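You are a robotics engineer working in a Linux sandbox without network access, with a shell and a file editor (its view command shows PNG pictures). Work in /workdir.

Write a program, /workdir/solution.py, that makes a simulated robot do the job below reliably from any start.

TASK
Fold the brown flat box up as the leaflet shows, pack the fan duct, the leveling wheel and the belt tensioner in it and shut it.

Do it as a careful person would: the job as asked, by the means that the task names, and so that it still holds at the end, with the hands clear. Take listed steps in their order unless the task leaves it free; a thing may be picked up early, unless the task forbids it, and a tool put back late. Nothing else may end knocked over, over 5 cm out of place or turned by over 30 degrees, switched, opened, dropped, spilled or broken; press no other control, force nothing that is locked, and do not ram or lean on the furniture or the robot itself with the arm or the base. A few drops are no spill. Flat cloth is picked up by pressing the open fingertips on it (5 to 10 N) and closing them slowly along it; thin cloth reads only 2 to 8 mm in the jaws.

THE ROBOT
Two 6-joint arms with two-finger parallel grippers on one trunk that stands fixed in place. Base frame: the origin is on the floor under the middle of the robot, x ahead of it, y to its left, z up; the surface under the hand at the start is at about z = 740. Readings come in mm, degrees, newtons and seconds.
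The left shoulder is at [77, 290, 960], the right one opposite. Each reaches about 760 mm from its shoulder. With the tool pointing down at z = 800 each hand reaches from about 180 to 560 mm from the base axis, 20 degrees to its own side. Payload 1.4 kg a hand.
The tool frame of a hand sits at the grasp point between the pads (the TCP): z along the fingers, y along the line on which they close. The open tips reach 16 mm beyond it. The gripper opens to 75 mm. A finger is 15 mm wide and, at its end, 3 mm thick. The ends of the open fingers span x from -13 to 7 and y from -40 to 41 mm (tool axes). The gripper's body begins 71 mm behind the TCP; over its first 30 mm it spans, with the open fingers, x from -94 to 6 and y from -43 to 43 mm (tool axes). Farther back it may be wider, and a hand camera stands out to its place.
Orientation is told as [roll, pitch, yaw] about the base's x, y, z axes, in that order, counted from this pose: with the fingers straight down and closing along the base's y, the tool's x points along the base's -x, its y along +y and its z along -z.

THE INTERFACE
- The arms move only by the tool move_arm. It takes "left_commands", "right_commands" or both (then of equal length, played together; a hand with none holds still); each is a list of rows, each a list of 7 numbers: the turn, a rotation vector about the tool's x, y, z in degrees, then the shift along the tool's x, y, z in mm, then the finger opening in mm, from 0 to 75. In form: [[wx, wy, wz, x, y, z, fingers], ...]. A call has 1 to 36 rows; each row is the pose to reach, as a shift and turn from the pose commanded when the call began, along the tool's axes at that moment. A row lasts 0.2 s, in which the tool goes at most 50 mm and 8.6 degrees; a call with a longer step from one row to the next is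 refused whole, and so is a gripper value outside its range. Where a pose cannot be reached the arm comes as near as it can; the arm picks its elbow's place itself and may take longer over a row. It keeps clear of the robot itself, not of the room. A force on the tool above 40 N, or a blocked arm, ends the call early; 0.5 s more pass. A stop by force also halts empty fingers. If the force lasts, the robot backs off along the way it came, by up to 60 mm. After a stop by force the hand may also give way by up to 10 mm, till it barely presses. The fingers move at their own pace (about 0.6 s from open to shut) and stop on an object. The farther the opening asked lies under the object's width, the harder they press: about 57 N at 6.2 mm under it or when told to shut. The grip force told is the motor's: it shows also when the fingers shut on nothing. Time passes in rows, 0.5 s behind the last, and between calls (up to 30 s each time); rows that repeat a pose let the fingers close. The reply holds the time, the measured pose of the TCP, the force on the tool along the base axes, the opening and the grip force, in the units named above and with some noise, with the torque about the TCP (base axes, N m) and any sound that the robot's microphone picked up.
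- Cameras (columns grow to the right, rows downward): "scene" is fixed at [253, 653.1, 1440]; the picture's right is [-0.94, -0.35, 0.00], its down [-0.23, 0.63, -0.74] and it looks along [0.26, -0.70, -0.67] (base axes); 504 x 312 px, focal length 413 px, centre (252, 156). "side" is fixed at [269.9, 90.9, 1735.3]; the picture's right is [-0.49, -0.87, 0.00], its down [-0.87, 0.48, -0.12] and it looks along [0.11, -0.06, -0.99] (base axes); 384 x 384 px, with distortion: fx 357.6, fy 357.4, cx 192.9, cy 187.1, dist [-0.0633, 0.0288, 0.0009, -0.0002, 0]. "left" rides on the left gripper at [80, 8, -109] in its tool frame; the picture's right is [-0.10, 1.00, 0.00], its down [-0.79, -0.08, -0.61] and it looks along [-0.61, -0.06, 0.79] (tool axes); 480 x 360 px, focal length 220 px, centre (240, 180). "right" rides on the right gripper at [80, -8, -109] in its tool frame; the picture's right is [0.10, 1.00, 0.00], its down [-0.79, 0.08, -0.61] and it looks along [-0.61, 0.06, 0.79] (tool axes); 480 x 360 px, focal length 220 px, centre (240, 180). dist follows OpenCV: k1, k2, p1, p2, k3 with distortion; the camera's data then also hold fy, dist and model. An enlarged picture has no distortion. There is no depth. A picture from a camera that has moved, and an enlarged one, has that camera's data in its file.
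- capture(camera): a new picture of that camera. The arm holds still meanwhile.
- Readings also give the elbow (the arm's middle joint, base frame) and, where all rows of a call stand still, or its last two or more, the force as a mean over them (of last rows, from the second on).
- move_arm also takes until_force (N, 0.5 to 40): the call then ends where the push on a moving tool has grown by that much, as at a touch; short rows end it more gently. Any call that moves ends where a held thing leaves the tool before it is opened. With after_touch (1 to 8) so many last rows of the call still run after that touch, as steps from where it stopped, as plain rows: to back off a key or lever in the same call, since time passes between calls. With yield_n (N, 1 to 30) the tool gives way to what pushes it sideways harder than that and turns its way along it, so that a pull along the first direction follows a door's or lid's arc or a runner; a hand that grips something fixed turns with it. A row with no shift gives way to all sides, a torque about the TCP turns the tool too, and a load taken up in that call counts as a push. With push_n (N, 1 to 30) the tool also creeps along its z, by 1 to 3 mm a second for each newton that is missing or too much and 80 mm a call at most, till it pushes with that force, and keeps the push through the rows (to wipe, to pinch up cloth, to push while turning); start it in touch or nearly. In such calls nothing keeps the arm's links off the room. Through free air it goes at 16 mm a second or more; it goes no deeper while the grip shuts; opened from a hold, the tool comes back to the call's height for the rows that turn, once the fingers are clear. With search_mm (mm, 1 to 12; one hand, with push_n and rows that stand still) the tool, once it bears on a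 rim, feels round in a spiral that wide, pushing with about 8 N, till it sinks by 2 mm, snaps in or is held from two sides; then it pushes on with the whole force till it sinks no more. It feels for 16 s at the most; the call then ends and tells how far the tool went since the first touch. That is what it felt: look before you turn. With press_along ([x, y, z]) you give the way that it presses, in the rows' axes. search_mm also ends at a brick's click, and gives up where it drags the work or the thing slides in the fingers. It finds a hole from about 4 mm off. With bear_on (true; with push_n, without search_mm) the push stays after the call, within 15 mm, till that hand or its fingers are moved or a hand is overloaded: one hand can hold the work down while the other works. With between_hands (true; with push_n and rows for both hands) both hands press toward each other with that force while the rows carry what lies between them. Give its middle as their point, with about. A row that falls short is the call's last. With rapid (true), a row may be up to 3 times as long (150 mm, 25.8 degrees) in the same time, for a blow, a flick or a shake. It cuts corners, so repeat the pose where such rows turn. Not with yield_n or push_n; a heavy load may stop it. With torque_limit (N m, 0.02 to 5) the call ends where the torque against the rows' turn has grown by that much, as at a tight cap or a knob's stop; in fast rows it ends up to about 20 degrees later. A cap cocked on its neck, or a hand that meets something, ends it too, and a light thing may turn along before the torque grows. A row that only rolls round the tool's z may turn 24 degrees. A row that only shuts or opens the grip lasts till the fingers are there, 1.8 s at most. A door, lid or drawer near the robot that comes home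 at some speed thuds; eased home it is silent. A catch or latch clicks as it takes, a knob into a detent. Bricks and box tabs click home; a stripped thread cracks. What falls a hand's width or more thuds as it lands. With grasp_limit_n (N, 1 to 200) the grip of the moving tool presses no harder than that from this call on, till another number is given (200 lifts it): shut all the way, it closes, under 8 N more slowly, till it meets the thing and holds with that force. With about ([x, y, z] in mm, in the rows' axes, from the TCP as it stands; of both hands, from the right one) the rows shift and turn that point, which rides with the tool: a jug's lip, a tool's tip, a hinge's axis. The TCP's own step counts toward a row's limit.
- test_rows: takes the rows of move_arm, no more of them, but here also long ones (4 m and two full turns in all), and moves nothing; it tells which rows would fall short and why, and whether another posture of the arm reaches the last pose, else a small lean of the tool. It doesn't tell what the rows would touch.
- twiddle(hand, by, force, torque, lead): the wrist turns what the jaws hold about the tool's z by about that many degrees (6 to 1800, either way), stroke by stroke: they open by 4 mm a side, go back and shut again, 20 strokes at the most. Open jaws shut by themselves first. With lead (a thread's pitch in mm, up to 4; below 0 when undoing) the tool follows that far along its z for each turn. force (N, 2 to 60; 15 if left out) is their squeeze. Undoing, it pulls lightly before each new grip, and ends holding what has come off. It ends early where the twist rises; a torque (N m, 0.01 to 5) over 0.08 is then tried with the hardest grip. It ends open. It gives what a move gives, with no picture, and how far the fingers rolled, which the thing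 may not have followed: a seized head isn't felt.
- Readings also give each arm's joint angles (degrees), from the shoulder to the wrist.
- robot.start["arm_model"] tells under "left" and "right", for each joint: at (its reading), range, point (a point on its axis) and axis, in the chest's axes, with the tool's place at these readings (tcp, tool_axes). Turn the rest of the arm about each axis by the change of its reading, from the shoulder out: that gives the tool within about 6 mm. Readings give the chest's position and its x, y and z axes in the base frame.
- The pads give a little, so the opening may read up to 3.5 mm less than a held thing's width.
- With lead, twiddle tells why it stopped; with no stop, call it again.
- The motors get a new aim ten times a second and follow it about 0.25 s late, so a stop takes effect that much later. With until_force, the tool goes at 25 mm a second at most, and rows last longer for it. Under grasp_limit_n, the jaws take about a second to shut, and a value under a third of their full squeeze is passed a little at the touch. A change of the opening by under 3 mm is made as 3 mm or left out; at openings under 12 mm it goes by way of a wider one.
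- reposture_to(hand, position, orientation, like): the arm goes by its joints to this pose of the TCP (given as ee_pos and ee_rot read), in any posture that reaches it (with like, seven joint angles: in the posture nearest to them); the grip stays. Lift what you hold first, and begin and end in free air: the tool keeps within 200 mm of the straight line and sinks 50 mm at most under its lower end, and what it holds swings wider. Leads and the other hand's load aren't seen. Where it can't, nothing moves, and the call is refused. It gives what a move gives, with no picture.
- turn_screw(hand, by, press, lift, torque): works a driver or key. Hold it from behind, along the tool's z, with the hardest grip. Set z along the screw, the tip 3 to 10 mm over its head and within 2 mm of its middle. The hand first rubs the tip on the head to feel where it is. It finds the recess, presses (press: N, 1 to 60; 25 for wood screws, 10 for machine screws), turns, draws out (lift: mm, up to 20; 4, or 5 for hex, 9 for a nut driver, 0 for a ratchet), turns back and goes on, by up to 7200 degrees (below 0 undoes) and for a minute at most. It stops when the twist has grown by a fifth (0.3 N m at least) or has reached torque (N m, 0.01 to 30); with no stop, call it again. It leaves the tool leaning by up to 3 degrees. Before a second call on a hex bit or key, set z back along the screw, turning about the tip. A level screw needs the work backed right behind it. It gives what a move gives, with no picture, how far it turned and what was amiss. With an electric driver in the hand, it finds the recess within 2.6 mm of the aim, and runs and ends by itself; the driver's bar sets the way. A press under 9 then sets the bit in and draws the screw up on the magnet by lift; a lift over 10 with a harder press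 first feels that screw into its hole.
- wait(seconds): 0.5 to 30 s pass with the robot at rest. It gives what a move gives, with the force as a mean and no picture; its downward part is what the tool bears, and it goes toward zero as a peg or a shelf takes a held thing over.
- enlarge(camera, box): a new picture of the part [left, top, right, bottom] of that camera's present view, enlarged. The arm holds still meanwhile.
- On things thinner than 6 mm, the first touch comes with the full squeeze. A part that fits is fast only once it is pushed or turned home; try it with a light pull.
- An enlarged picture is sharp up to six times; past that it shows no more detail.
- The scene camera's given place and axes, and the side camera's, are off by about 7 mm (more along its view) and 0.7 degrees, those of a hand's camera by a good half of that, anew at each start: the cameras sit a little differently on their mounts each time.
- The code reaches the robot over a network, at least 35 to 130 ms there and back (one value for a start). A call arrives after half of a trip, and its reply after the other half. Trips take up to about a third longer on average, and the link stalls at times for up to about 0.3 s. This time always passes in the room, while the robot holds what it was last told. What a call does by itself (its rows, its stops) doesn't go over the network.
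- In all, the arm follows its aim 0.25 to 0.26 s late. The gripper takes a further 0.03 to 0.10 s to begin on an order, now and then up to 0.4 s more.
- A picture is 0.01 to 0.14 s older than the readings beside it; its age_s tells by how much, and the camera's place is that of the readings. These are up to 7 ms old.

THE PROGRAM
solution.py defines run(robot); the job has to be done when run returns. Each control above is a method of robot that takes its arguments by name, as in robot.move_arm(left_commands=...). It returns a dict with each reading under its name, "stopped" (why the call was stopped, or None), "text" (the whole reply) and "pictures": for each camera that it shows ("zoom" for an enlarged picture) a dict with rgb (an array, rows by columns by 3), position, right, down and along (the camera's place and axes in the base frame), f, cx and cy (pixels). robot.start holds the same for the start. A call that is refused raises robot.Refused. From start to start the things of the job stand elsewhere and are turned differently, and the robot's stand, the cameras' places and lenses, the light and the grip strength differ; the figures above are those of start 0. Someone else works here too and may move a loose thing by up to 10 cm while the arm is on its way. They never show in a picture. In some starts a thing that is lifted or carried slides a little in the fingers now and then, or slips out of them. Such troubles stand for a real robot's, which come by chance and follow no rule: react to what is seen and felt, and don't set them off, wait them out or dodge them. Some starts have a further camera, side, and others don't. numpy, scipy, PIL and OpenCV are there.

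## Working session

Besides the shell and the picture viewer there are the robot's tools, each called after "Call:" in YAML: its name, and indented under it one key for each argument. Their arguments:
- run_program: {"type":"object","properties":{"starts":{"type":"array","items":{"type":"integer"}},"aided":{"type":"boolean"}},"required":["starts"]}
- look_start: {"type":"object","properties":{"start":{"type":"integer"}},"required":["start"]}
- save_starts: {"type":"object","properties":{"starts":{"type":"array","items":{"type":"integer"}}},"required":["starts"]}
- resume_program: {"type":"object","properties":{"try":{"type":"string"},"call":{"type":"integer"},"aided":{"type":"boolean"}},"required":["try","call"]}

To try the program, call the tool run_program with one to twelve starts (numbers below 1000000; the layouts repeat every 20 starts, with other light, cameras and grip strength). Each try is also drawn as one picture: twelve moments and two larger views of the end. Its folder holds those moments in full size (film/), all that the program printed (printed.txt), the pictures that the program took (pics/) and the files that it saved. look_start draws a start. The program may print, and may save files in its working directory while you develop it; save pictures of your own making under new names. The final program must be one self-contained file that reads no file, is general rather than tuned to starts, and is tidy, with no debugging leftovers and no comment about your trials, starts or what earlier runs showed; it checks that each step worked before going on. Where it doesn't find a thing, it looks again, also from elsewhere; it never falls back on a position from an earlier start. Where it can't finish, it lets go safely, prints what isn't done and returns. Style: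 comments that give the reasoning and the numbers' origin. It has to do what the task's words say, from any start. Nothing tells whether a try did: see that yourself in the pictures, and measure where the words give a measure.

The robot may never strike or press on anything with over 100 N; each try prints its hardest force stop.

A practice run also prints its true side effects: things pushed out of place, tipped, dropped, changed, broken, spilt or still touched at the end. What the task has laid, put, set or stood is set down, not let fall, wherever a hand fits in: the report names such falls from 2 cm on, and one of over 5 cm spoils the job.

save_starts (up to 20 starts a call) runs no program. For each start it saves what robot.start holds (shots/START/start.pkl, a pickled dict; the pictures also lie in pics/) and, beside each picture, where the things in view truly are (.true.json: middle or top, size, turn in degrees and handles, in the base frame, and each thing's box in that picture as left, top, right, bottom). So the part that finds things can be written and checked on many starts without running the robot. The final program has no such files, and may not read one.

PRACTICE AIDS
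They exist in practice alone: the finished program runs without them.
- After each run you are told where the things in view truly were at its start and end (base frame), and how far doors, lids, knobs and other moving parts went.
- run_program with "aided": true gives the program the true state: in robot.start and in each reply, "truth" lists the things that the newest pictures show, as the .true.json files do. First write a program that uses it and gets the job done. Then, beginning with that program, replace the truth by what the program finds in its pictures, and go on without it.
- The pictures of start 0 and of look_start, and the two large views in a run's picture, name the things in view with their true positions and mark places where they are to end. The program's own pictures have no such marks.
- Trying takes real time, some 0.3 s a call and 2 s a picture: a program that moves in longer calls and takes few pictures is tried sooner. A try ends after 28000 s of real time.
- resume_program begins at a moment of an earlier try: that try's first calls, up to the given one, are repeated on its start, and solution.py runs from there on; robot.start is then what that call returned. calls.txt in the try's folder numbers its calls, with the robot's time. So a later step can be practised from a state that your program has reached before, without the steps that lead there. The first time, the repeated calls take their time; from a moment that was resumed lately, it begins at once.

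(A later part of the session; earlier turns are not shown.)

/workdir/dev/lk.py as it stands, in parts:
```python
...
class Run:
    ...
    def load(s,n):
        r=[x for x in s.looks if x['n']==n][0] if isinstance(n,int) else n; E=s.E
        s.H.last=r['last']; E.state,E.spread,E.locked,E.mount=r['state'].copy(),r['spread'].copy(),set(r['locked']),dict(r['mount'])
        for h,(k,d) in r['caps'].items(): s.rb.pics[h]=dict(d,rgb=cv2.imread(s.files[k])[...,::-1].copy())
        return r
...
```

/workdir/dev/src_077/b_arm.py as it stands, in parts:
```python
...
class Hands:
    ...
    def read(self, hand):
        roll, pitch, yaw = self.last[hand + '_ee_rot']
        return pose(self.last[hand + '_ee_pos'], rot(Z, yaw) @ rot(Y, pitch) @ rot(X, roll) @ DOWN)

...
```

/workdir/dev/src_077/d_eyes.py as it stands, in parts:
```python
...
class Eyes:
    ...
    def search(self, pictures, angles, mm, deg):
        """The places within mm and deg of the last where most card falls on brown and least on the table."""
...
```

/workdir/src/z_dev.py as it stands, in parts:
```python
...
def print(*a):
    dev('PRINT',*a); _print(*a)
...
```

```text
truly, at the start (base frame, mm): brown flat box middle [449.0, 145.0, 741.0], turned -70.0 degrees; fan duct middle [446.0, -108.0, 753.0], turned -86.0 degrees; brown flat box inside top [451.0, 145.0, 743.0], turned -70.0 degrees; leveling wheel middle [526.0, -111.0, 753.0], turned -92.0 degrees; belt tensioner middle [606.0, -114.0, 753.0], turned -100.0 degrees; brown flat box left front ear middle [330.0, 212.0, 741.0], turned to -0.0 degrees (shut 90.0, open 0.0); brown flat box inner wall middle [320.0, 99.0, 741.0], turned to 0.0 degrees (shut 90.0, open 0.0); brown flat box wall top middle [343.0, 107.0, 741.0], turned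 to -0.0 degrees (shut 90.0, open 0.0); brown flat box front wall middle [366.0, 115.0, 741.0], turned to -0.0 degrees (shut 90.0, open 0.0); spares tray middle [526.0, -111.0, 744.0], turned -92.0 degrees; brown flat box right front ear middle [399.0, 18.0, 741.0], turned to -0.0 degrees (shut 90.0, open 0.0); brown flat box left side middle [415.0, 242.0, 741.0], turned to 0.0 degrees (shut 90.0, open 0.0); brown flat box right side middle [484.0, 48.0, 741.0], turned to 0.0 degrees (shut 90.0, open 0.0); brown flat box left back ear middle [497.0, 271.0, 741.0], turned to 0.0 degrees (shut 90.0, open 0.0); brown flat box back wall middle [533.0, 174.0, 741.0], turned to -0.0 degrees (shut 90.0, open 0.0); brown flat box right back ear middle [566.0, 77.0, 741.0], turned to 0.0 degrees (shut 90.0, open 0.0)
truly, at the end (base frame, mm): brown flat box middle [372.0, 140.0, 741.0], turned 17.0 degrees; fan duct middle [332.0, 153.0, 752.0], turned 17.0 degrees; brown flat box inside top [372.0, 142.0, 743.0], turned 17.0 degrees; leveling wheel middle [399.0, 173.0, 752.0], turned -37.0 degrees; belt tensioner middle [378.0, 127.0, 752.0], turned 16.0 degrees; spares tray middle [526.0, -111.0, 744.0], turned -92.0 degrees; brown flat box left front ear middle [339.0, 64.0, 763.0], turned to 89.5 degrees (shut 90.0, open 0.0); brown flat box back wall middle [353.0, 205.0, 763.0], turned to 87.3 degrees (shut 90.0, open 0.0); brown flat box wall top middle [391.0, 80.0, 784.0], turned to 91.5 degrees (shut 90.0, open 0.0); brown flat box right back ear middle [409.0, 218.0, 763.0], turned to 89.4 degrees (shut 90.0, open 0.0); brown flat box left back ear middle [299.0, 185.0, 763.0], turned to 89.3 degrees (shut 90.0, open 0.0); brown flat box front wall middle [392.0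, 77.0, 763.0], turned to 89.3 degrees (shut 90.0, open 0.0); brown flat box inner wall middle [390.0, 83.0, 763.0], turned to 87.6 degrees (shut 90.0, open 0.0); brown flat box lid flap middle [389.0, 88.0, 761.0], turned to 83.7 degrees (shut 90.0, open 0.0); brown flat box lid middle [370.0, 147.0, 781.0], turned to 95.8 degrees (shut 90.0, open 0.0); brown flat box right front ear middle [443.0, 96.0, 763.0], turned to 89.5 degrees (shut 90.0, open 0.0)
truly, parts that move: brown flat box left front ear turns from 90 (shut) to 0 (open) degrees: -0 at the start, -8.7 to 130.9 on the way, 89.5 at the end; brown flat box inner wall turns from 90 (shut) to 0 (open) degrees: 0 at the start, -8 to 108.5 on the way, 87.6 at the end; brown flat box wall top turns from 90 (shut) to 0 (open) degrees: -0 at the start, -0.4 to 97.2 on the way, 91.5 at the end; brown flat box front wall turns from 90 (shut) to 0 (open) degrees: -0 at the start, -0.1 to 91.8 on the way, 89.3 at the end; brown flat box right front ear turns from 90 (shut) to 0 (open) degrees: -0 at the start, -11.1 to 132.1 on the way, 89.5 at the end; brown flat box left side turns from 90 (shut) to 0 (open) degrees: 0 at the start, -0.1 to 138.6 on the way, 89.8 at the end; brown flat box right side turns from 90 (shut) to 0 (open) degrees: 0 at the start, 0 to 139.7 on the way, 90 at the end; brown flat box left back ear turns from 90 (shut) to 0 (open) degrees: 0 at the start, -8.7 to 150.5 on the way, 89.3 at the end
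start the front wall: stopped in row 8 (right hand): the arm was blocked (hand on something outside); the commanded pose is now the measured one
The box is folded, packed and shut.

start 109: the program ran to its end; ended at 577 s after 292 calls; force stops 0; side effects: none; picture: runs/081_start109/film.png
truly, at the start (base frame, mm): brown flat box middle [392.0, 67.0, 741.0], turned -76.0 degrees; fan duct middle [386.0, -228.0, 753.0], turned -60.0 degrees; brown flat box inside top [394.0, 67.0, 743.0], turned -76.0 degrees; leveling wheel middle [459.0, -196.0, 753.0], turned -66.0 degrees; belt tensioner middle [532.0, -163.0, 753.0], turned -74.0 degrees; brown flat box front wall middle [306.0, 46.0, 741.0], turned to -0.0 degrees (shut 90.0, open 0.0); brown flat box wall top middle [282.0, 40.0, 741.0], turned to -0.0 degrees (shut 90.0, open 0.0); brown flat box left front ear middle [280.0, 146.0, 741.0], turned to -0.0 degrees (shut 90.0, open 0.0); brown flat box inner wall middle [258.0, 35.0, 741.0], turned to 0.0 degrees (shut 90.0, open 0.0); brown flat box left side middle [368.0, 167.0, 741.0], turned to 0.0 degrees (shut 90.0, open 0.0); spares tray middle [459.0, -196.0, 744.0], turned -66.0 degrees; brown flat box right front ear middle [328.0, -54.0, 741.0], turned to -0.0 degrees (shut 90.0, open 0.0); brown flat box back wall middle [478.0, 88.0, 741.0], turned to -0.0 degrees (shut 90.0, open 0.0); brown flat box right side middle [416.0, -33.0, 741.0], turned to 0.0 degrees (shut 90.0, open 0.0); brown flat box left back ear middle [453.0, 187.0, 741.0], turned to 0.0 degrees (shut 90.0, open 0.0); brown flat box right back ear middle [501.0, -13.0, 741.0], turned to 0.0 degrees (shut 90.0, open 0.0)
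truly, at the end (base frame, mm): brown flat box middle [373.0, 139.0, 741.0], turned 18.0 degrees; fan duct middle [331.0, 152.0, 752.0], turned 18.0 degrees; brown flat box inside top [372.0, 141.0, 743.0], turned 18.0 degrees; leveling wheel middle [396.0, 171.0, 752.0], turned -3.0 degrees; belt tensioner middle [379.0, 121.0, 752.0], turned 19.0 degrees; spares tray middle [459.0, -196.0, 744.0], turned -66.0 degrees; brown flat box left front ear middle [340.0, 62.0, 763.0], turned to 89.5 degrees (shut 90.0, open 0.0); brown flat box wall top middle [392.0, 79.0, 784.0], turned to 94.2 degrees (shut 90.0, open 0.0); brown flat box front wall middle [393.0, 76.0, 763.0], turned to 89.3 degrees (shut 90.0, open 0.0); brown flat box back wall middle [352.0, 204.0, 763.0], turned to 87.3 degrees (shut 90.0, open 0.0); brown flat box inner wall middle [391.0, 83.0, 763.0], turned to 84.9 degrees (shut 90.0, open 0.0); brown flat box right back ear middle [407.0, 218.0, 763.0], turned to 89.3 degrees (shut 90.0, open 0.0); brown flat box lid flap middle [390.0, 87.0, 761.0], turned to 83.8 degrees (shut 90.0, open 0.0); brown flat box left back ear middle [299.0, 182.0, 763.0], turned to 89.3 degrees (shut 90.0, open 0.0); brown flat box left side middle [295.0, 114.0, 763.0], turned to 89.7 degrees (shut 90.0, open 0.0); brown flat box right front ear middle [444.0, 96.0, 763.0], turned to 89.5 degrees (shut 90.0, open 0.0)
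truly, parts that move: brown flat box front wall turns from 90 (shut) to 0 (open) degrees: -0 at the start, -0 to 90.8 on the way, 89.3 at the end; brown flat box wall top turns from 90 (shut) to 0 (open) degrees: -0 at the start, -0 to 97.4 on the way, 94.2 at the end; brown flat box left front ear turns from 90 (shut) to 0 (open) degrees: -0 at the start, -12.6 to 130.5 on the way, 89.5 at the end; brown flat box inner wall turns from 90 (shut) to 0 (open) degrees: 0 at the start, -7.9 to 110 on the way, 84.9 at the end; brown flat box left side turns from 90 (shut) to 0 (open) degrees: 0 at the start, -0.1 to 140.4 on the way, 89.7 at the end; brown flat box right front ear turns from 90 (shut) to 0 (open) degrees: -0 at the start, -11.7 to 130.2 on the way, 89.5 at the end; brown flat box back wall turns from 90 (shut) to 0 (open) degrees: -0 at the start, -0 to 87.7 on the way, 87.3 at the end; brown flat box right side turns from 90 (shut) to 0 (open) degrees: 0 at the start, 0 to 139.9 on the way, 89.8 at the end
The box is folded, packed and shut.

start 110: the program ran to its end; ended at 581 s after 285 calls; force stops 0; side effects: none; picture: runs/081_start110/film.png
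truly, at the start (base frame, mm): brown flat box middle [450.0, 88.0, 741.0], turned -96.0 degrees; fan duct middle [430.0, -179.0, 753.0], turned -94.0 degrees; brown flat box inside top [452.0, 88.0, 743.0], turned -96.0 degrees; leveling wheel middle [509.0, -193.0, 753.0], turned -100.0 degrees; belt tensioner middle [587.0, -207.0, 753.0], turned -108.0 degrees; brown flat box wall top middle [338.0, 100.0, 741.0], turned to -0.0 degrees (shut 90.0, open 0.0); brown flat box inner wall middle [314.0, 103.0, 741.0], turned to 0.0 degrees (shut 90.0, open 0.0); brown flat box front wall middle [363.0, 98.0, 741.0], turned to -0.0 degrees (shut 90.0, open 0.0); brown flat box right front ear middle [349.0, -5.0, 741.0], turned to -0.0 degrees (shut 90.0, open 0.0); brown flat box left front ear middle [372.0, 200.0, 741.0], turned to -0.0 degrees (shut 90.0, open 0.0); folded green t-shirt middle [380.0, -678.0, 750.0], turned -1.0 degrees; brown flat box right side middle [439.0, -15.0, 741.0], turned to 0.0 degrees (shut 90.0, open 0.0); brown flat box left side middle [462.0, 191.0, 741.0], turned to 0.0 degrees (shut 90.0, open 0.0); brown flat box back wall middle [538.0, 78.0, 741.0], turned to -0.0 degrees (shut 90.0, open 0.0); brown flat box right back ear middle [526.0, -24.0, 741.0], turned to 0.0 degrees (shut 90.0, open 0.0); brown flat box left back ear middle [549.0, 181.0, 741.0], turned to 0.0 degrees (shut 90.0, open 0.0)
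truly, at the end (base frame, mm): brown flat box middle [376.0, 143.0, 741.0], turned 17.0 degrees; fan duct middle [335.0, 156.0, 752.0], turned 17.0 degrees; brown flat box inside top [376.0, 145.0, 743.0], turned 17.0 degrees; leveling wheel middle [404.0, 175.0, 752.0], turned -36.0 degrees; belt tensioner middle [383.0, 125.0, 752.0], turned 17.0 degrees; spares tray middle [509.0, -193.0, 744.0], turned -100.0 degrees; brown flat box left front ear middle [343.0, 67.0, 763.0], turned to 89.5 degrees (shut 90.0, open 0.0); brown flat box back wall middle [356.0, 208.0, 763.0], turned to 87.3 degrees (shut 90.0, open 0.0); brown flat box wall top middle [395.0, 83.0, 784.0], turned to 92.5 degrees (shut 90.0, open 0.0); brown flat box left back ear middle [303.0, 187.0, 763.0], turned to 89.3 degrees (shut 90.0, open 0.0); brown flat box right back ear middle [412.0, 221.0, 763.0], turned to 89.4 degrees (shut 90.0, open 0.0); brown flat box front wall middle [396.0, 80.0, 763.0], turned to 89.3 degrees (shut 90.0, open 0.0); brown flat box inner wall middle [394.0, 86.0, 763.0], turned to 86.5 degrees (shut 90.0, open 0.0); brown flat box lid flap middle [392.0, 91.0, 761.0], turned to 83.8 degrees (shut 90.0, open 0.0); brown flat box lid middle [374.0, 150.0, 781.0], turned to 95.7 degrees (shut 90.0, open 0.0); brown flat box left side middle [298.0, 119.0, 763.0], turned to 89.7 degrees (shut 90.0, open 0.0)
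truly, parts that move: brown flat box wall top turns from 90 (shut) to 0 (open) degrees: -0 at the start, -0 to 97 on the way, 92.5 at the end; brown flat box inner wall turns from 90 (shut) to 0 (open) degrees: 0 at the start, -8.8 to 110 on the way, 86.5 at the end; brown flat box front wall turns from 90 (shut) to 0 (open) degrees: -0 at the start, -0.1 to 92.1 on the way, 89.3 at the end; brown flat box right front ear turns from 90 (shut) to 0 (open) degrees: -0 at the start, -11.9 to 131.8 on the way, 89.5 at the end; brown flat box left front ear turns from 90 (shut) to 0 (open) degrees: -0 at the start, -8.1 to 132.1 on the way, 89.5 at the end; brown flat box right side turns from 90 (shut) to 0 (open) degrees: 0 at the start, 0 to 140.1 on the way, 90 at the end; brown flat box left side turns from 90 (shut) to 0 (open) degrees: 0 at the start, -0.1 to 138.3 on the way, 89.7 at the end; brown flat box back wall turns from 90 (shut) to 0 (open) degrees: -0 at the start, -0 to 87.6 on the way, 87.3 at the end
The box is folded, packed and shut.

start 111: the program ran to its end; ended at 603 s after 306 calls; force stops 0; side effects: none; picture: runs/081_start111/film.png
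truly, at the start (base frame, mm): brown flat box middle [392.0, 201.0, 741.0], turned -86.0 degrees; fan duct middle [371.0, -8.0, 753.0], turned -80.0 degrees; brown flat box inside top [393.0, 201.0, 743.0], turned -86.0 degrees; leveling wheel middle [450.0, -3.0, 753.0], turned -86.0 degrees; belt tensioner middle [530.0, 3.0, 753.0], turned -94.0 degrees; brown flat box wall top middle [279.0, 193.0, 741.0], turned to -0.0 degrees (shut 90.0, open 0.0); brown flat box front wall middle [303.0, 195.0, 741.0], turned to -0.0 degrees (shut 90.0, open 0.0); brown flat box inner wall middle [254.0, 192.0, 741.0], turned to 0.0 degrees (shut 90.0, open 0.0); folded green t-shirt middle [330.0, -528.0, 750.0], turned -1.0 degrees; brown flat box right front ear middle [308.0, 92.0, 741.0], turned to -0.0 degrees (shut 90.0, open 0.0); brown flat box left front ear middle [295.0, 298.0, 741.0], turned to -0.0 degrees (shut 90.0, open 0.0); brown flat box right side middle [398.0, 98.0, 741.0], turned to 0.0 degrees (shut 90.0, open 0.0); brown flat box left side middle [385.0, 304.0, 741.0], turned to 0.0 degrees (shut 90.0, open 0.0); brown flat box back wall middle [480.0, 206.0, 741.0], turned to -0.0 degrees (shut 90.0, open 0.0); brown flat box right back ear middle [486.0, 104.0, 741.0], turned to 0.0 degrees (shut 90.0, open 0.0); brown flat box left back ear middle [472.0, 309.0, 741.0], turned to 0.0 degrees (shut 90.0, open 0.0)
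truly, at the end (base frame, mm): brown flat box middle [371.0, 170.0, 741.0], turned 18.0 degrees; fan duct middle [330.0, 182.0, 752.0], turned 17.0 degrees; brown flat box inside top [370.0, 172.0, 743.0], turned 18.0 degrees; leveling wheel middle [397.0, 204.0, 752.0], turned -46.0 degrees; belt tensioner middle [376.0, 153.0, 752.0], turned 18.0 degrees; brown flat box back wall middle [350.0, 235.0, 763.0], turned to 87.3 degrees (shut 90.0, open 0.0); spares tray middle [450.0, -3.0, 744.0], turned -86.0 degrees; brown flat box left back ear middle [297.0, 213.0, 763.0], turned to 89.5 degrees (shut 90.0, open 0.0); brown flat box lid middle [369.0, 177.0, 781.0], turned to 95.6 degrees (shut 90.0, open 0.0); brown flat box left front ear middle [338.0, 93.0, 763.0], turned to 89.5 degrees (shut 90.0, open 0.0); brown flat box wall top middle [390.0, 110.0, 784.0], turned to 91.7 degrees (shut 90.0, open 0.0); brown flat box front wall middle [391.0, 106.0, 763.0], turned to 89.3 degrees (shut 90.0, open 0.0); brown flat box left lid wing middle [296.0, 152.0, 765.0], turned to 91.7 degrees (shut 90.0, open 0.0); brown flat box right lid wing middle [443.0, 198.0, 765.0], turned to 90.0 degrees (shut 90.0, open 0.0); brown flat box inner wall middle [389.0, 113.0, 763.0], turned to 87.4 degrees (shut 90.0, open 0.0); brown flat box left side middle [293.0, 146.0, 763.0], turned to 89.7 degrees (shut 90.0, open 0.0)
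truly, parts that move: brown flat box wall top turns from 90 (shut) to 0 (open) degrees: -0 at the start, -0 to 92.6 on the way, 91.7 at the end; brown flat box front wall turns from 90 (shut) to 0 (open) degrees: -0 at the start, -0.1 to 90.8 on the way, 89.3 at the end; brown flat box inner wall turns from 90 (shut) to 0 (open) degrees: 0 at the start, -9.1 to 104.9 on the way, 87.4 at the end; brown flat box right front ear turns from 90 (shut) to 0 (open) degrees: -0 at the start, -11.2 to 135.1 on the way, 89.5 at the end; brown flat box left front ear turns from 90 (shut) to 0 (open) degrees: -0 at the start, -6.3 to 132.7 on the way, 89.5 at the end; brown flat box right side turns from 90 (shut) to 0 (open) degrees: 0 at the start, 0 to 139.7 on the way, 90 at the end; brown flat box left side turns from 90 (shut) to 0 (open) degrees: 0 at the start, 0 to 137.4 on the way, 89.7 at the end; brown flat box back wall turns from 90 (shut) to 0 (open) degrees: -0 at the start, -0 to 88 on the way, 87.3 at the end
The box is folded, packed and shut.
```

```bash
cd /workdir; cp solution.py dev/final_081.py; rm -rf dev/src_081; cp -r src dev/src_081; ls runs/081_start104/film; python3 - <<'E'
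import cv2,glob,numpy as np
ims=[]
for k in range(100,112):
    f=sorted(glob.glob(f'runs/081_start{k}/pics/*_left.png'),key=lambda f:int(f.split('/')[-1].split('_')[0]))[-1]
    im=cv2.imread(f); im=cv2.resize(im,(400,300)); cv2.putText(im,str(k),(5,20),0,.7,(0,255,255),2); ims.append(im)
cv2.imwrite('/tmp/ends.png',np.vstack([np.hstack(ims[i:i+4]) for i in (0,4,8)]))
E
```

```text
00_0s.png
01_25s.png
02_53s.png
03_89s.png
04_117s.png
05_148s.png
06_191s.png
07_240s.png
08_301s.png
09_404s.png
10_500s.png
11_598s.png
```

View /tmp/ends.png

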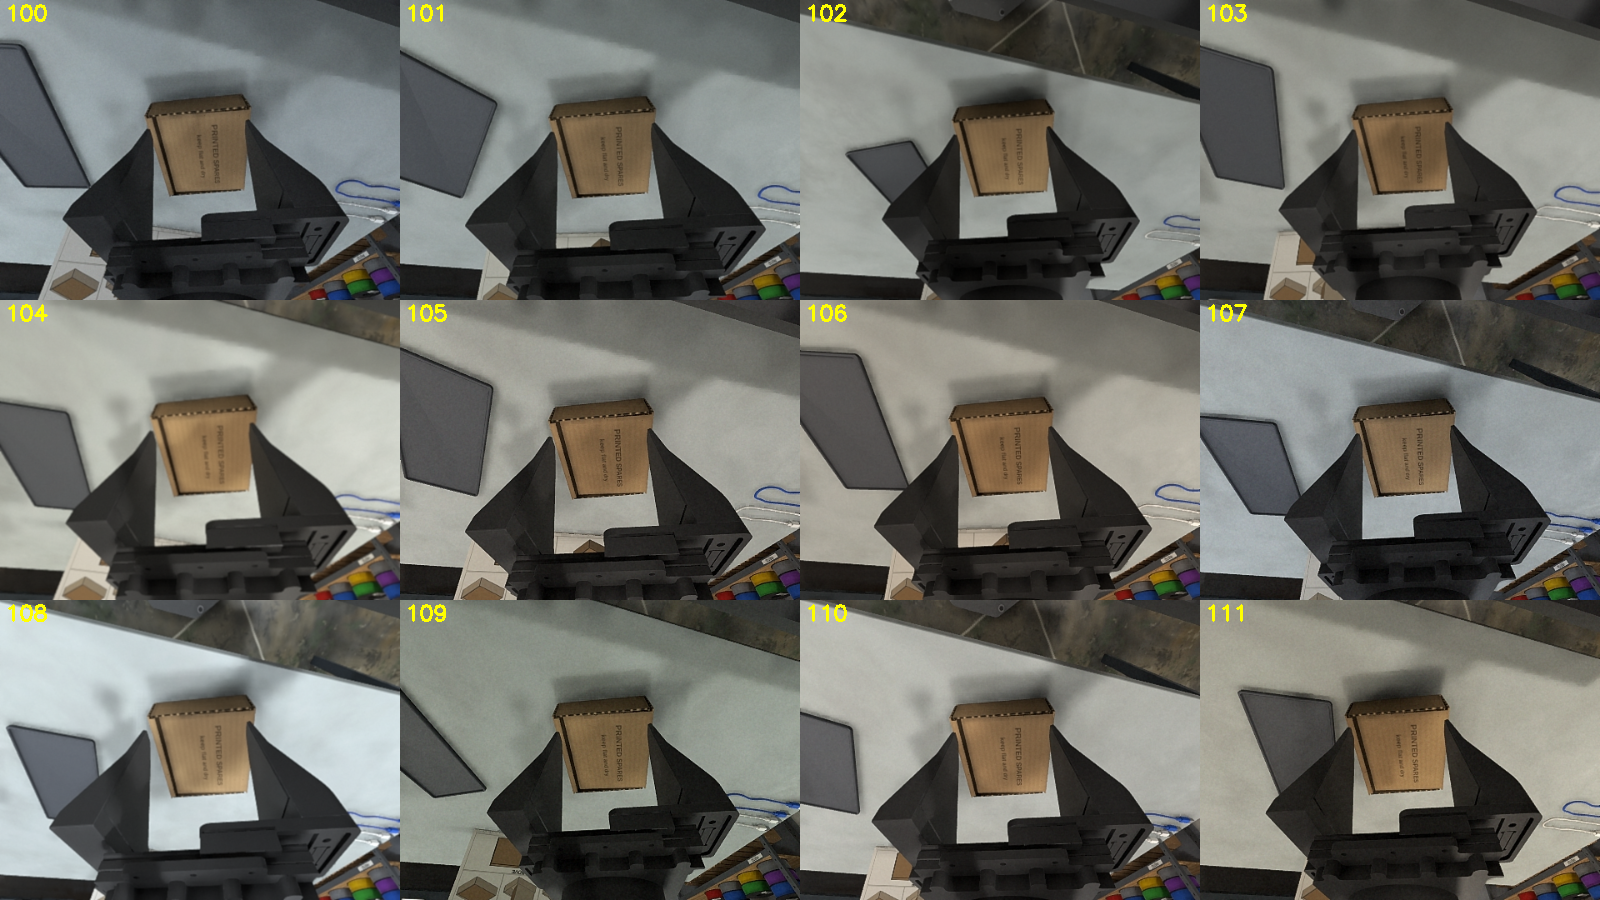

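View /workdir/runs/081_start104/film.png

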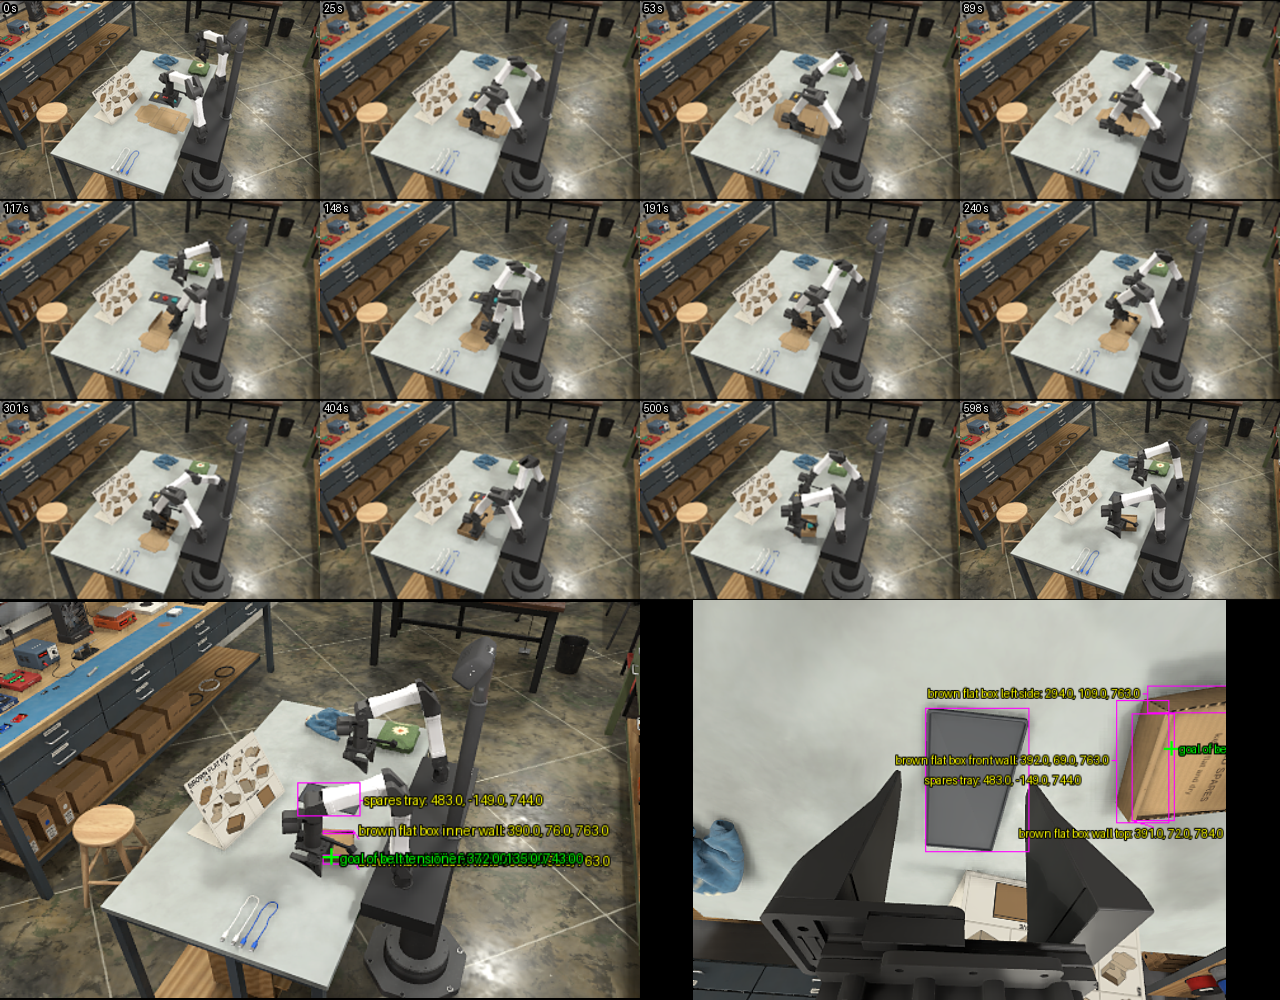

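```bash
cd /workdir; cat > dev/lidz.py <<'E'
import glob,re,sys,pickle,numpy as np
for pat in sys.argv[1:]:
  for d in sorted(glob.glob('runs/%s/dev.txt'%pat)):
    t=open(d).read()
    if '== 18' not in t: continue
    L={x['n']:x for x in pickle.load(open(d[:-7]+'log.pkl','rb'))['log']}
    out=[]
    for l in t[t.index('== 18'):].split('\n'):
        m=re.match(r' *(\d+) +\d+ \S*shut\S* +L\((\S+) (\S+) (\S+)\) g\d+ F\((\S+) (\S+) (\S+)\)',l)
        if m and -40<float(m[2])<-10 and float(m[4])<100:
            a=L[int(m[1])]['angles']; out.append('%s/%s:%.1f'%(m[4],m[7],a['lid']+a['back wall']))
        m=re.search(r'LOOK lr.*BW (\d+)/(\d+) LID (\d+)/(\d+)',l)
        if m: out.append('est%d'%(int(m[1])+int(m[3])))
    print(d[5:-8],' '.join(out))
E
python3 dev/lidz.py '07[45]_*'
```

```text
074_start21 93/3:96.5 73/11:111.6 67/13:115.7 68/10:115.7 44/6:183.0 42/12:183.1 42/12:183.1 94/-3:183.0 est179
074_start26 92/3:95.5 70/10:109.2 45/5:183.0 47/-1:182.9 44/6:183.1 42/12:183.1 42/12:183.2 94/-0:183.1 est179
074_start31 90/3:94.3 64/7:113.9 65/4:113.9 44/5:183.1 42/11:183.1 42/11:183.1 95/-2:183.1 est179
074_start41 92/3:95.0 94/16:92.0 67/13:113.2 69/9:113.2 45/6:183.1 42/11:183.1 42/12:183.1 94/-1:183.1 est178
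074_start43 91/4:93.9 71/10:107.7 64/12:113.8 66/5:113.8 43/5:183.1 41/13:183.1 41/12:183.1 94/-1:182.8 est178
074_start44 92/4:94.7 71/9:111.1 66/12:114.5 67/7:114.5 44/6:183.0 43/11:183.1 43/12:183.1 95/-1:183.0 est179
074_start45 92/4:94.4 71/9:111.3 66/12:113.9 67/8:113.9 44/6:183.1 42/13:183.1 42/11:183.1 95/-1:183.0 est178
074_start47 91/3:96.5 91/16:94.0 57/8:120.8 59/4:120.8 44/6:183.0 41/12:183.1 41/12:183.1 94/-1:183.1 est180
074_start48 93/3:94.5 65/7:111.2 66/6:111.2 45/6:183.1 43/13:183.1 43/12:183.1 94/-1:182.8 est179
074_start50 89/2:97.0 91/16:92.9 44/5:183.1 47/-0:183.1 44/6:183.1 41/13:183.1 41/12:183.1 94/-1:183.1 est179
074_start57 93/2:95.1 64/7:113.7 65/5:113.7 45/6:183.1 43/14:183.1 43/12:183.1 96/-1:182.9 est179
074_start59 92/4:94.6 70/10:112.4 63/12:115.5 65/4:115.5 44/5:183.0 42/10:183.1 42/12:183.1 94/-0:182.8 est179
075_start1000 93/5:96.4 71/9:112.6 64/12:117.2 66/6:117.2 45/7:183.1 43/12:183.1 43/10:183.1 95/-1:182.9 est179
075_start62 91/1:96.5 54/4:122.8 56/1:122.8 45/6:183.1 43/12:183.1 43/12:183.1 95/-2:183.1 est179
075_start66 90/3:97.4 92/16:93.7 55/9:175.5 57/3:175.6 44/6:183.1 42/11:183.2 42/12:183.2 95/-2:182.9 est179
075_start68 93/3:93.9 71/10:111.1 64/12:115.2 66/6:115.2 45/5:182.9 42/12:183.1 42/12:183.1 94/-3:183.1 est179
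075_start69 92/5:95.0 73/10:110.4 67/13:114.1 69/8:114.1 45/5:183.1 43/12:183.1 43/13:183.1 94/-2:183.0 est178
075_start70 92/3:95.5 93/16:92.8 67/12:113.6 70/6:113.6 45/6:183.1 42/13:183.2 42/12:183.1 93/-1:183.0 est180
075_start72 92/4:94.0 92/16:92.2 44/5:183.0 46/-1:182.9 44/6:183.0 42/12:183.1 42/12:183.1 94/-1:183.0 est178
075_start73 93/3:94.9 71/9:111.8 62/11:117.2 64/6:117.2 45/6:183.1 43/13:183.1 43/13:183.1 94/-2:182.9 est178
075_start74 91/2:94.6 69/9:111.8 59/10:118.1 60/5:118.1 44/6:182.9 42/12:183.1 42/12:183.1 94/-1:183.1 est178
075_start75 91/3:96.6 49/1:182.1 49/0:182.3 46/7:182.9 44/13:183.1 44/13:183.1 93/-0:183.0 est178
075_start76 91/3:95.2 70/9:111.9 62/11:117.0 63/4:117.0 44/5:183.0 42/12:183.2 42/12:183.2 95/-0:182.9 est179
075_start78 89/2:96.4 92/16:92.5 55/9:120.9 57/5:120.9 44/6:183.0 42/12:183.1 42/12:183.1 94/-1:183.0 est179
```

```bash
cd /workdir && cmp solution.py dev/final_081.py && echo same && python -m py_compile solution.py && wc -l solution.py && grep -n -i -E "open\(|pickle|truth|np\.load|imread|imwrite|start [0-9]|trial" solution.py | head
```

```text
same
1740 solution.py
```

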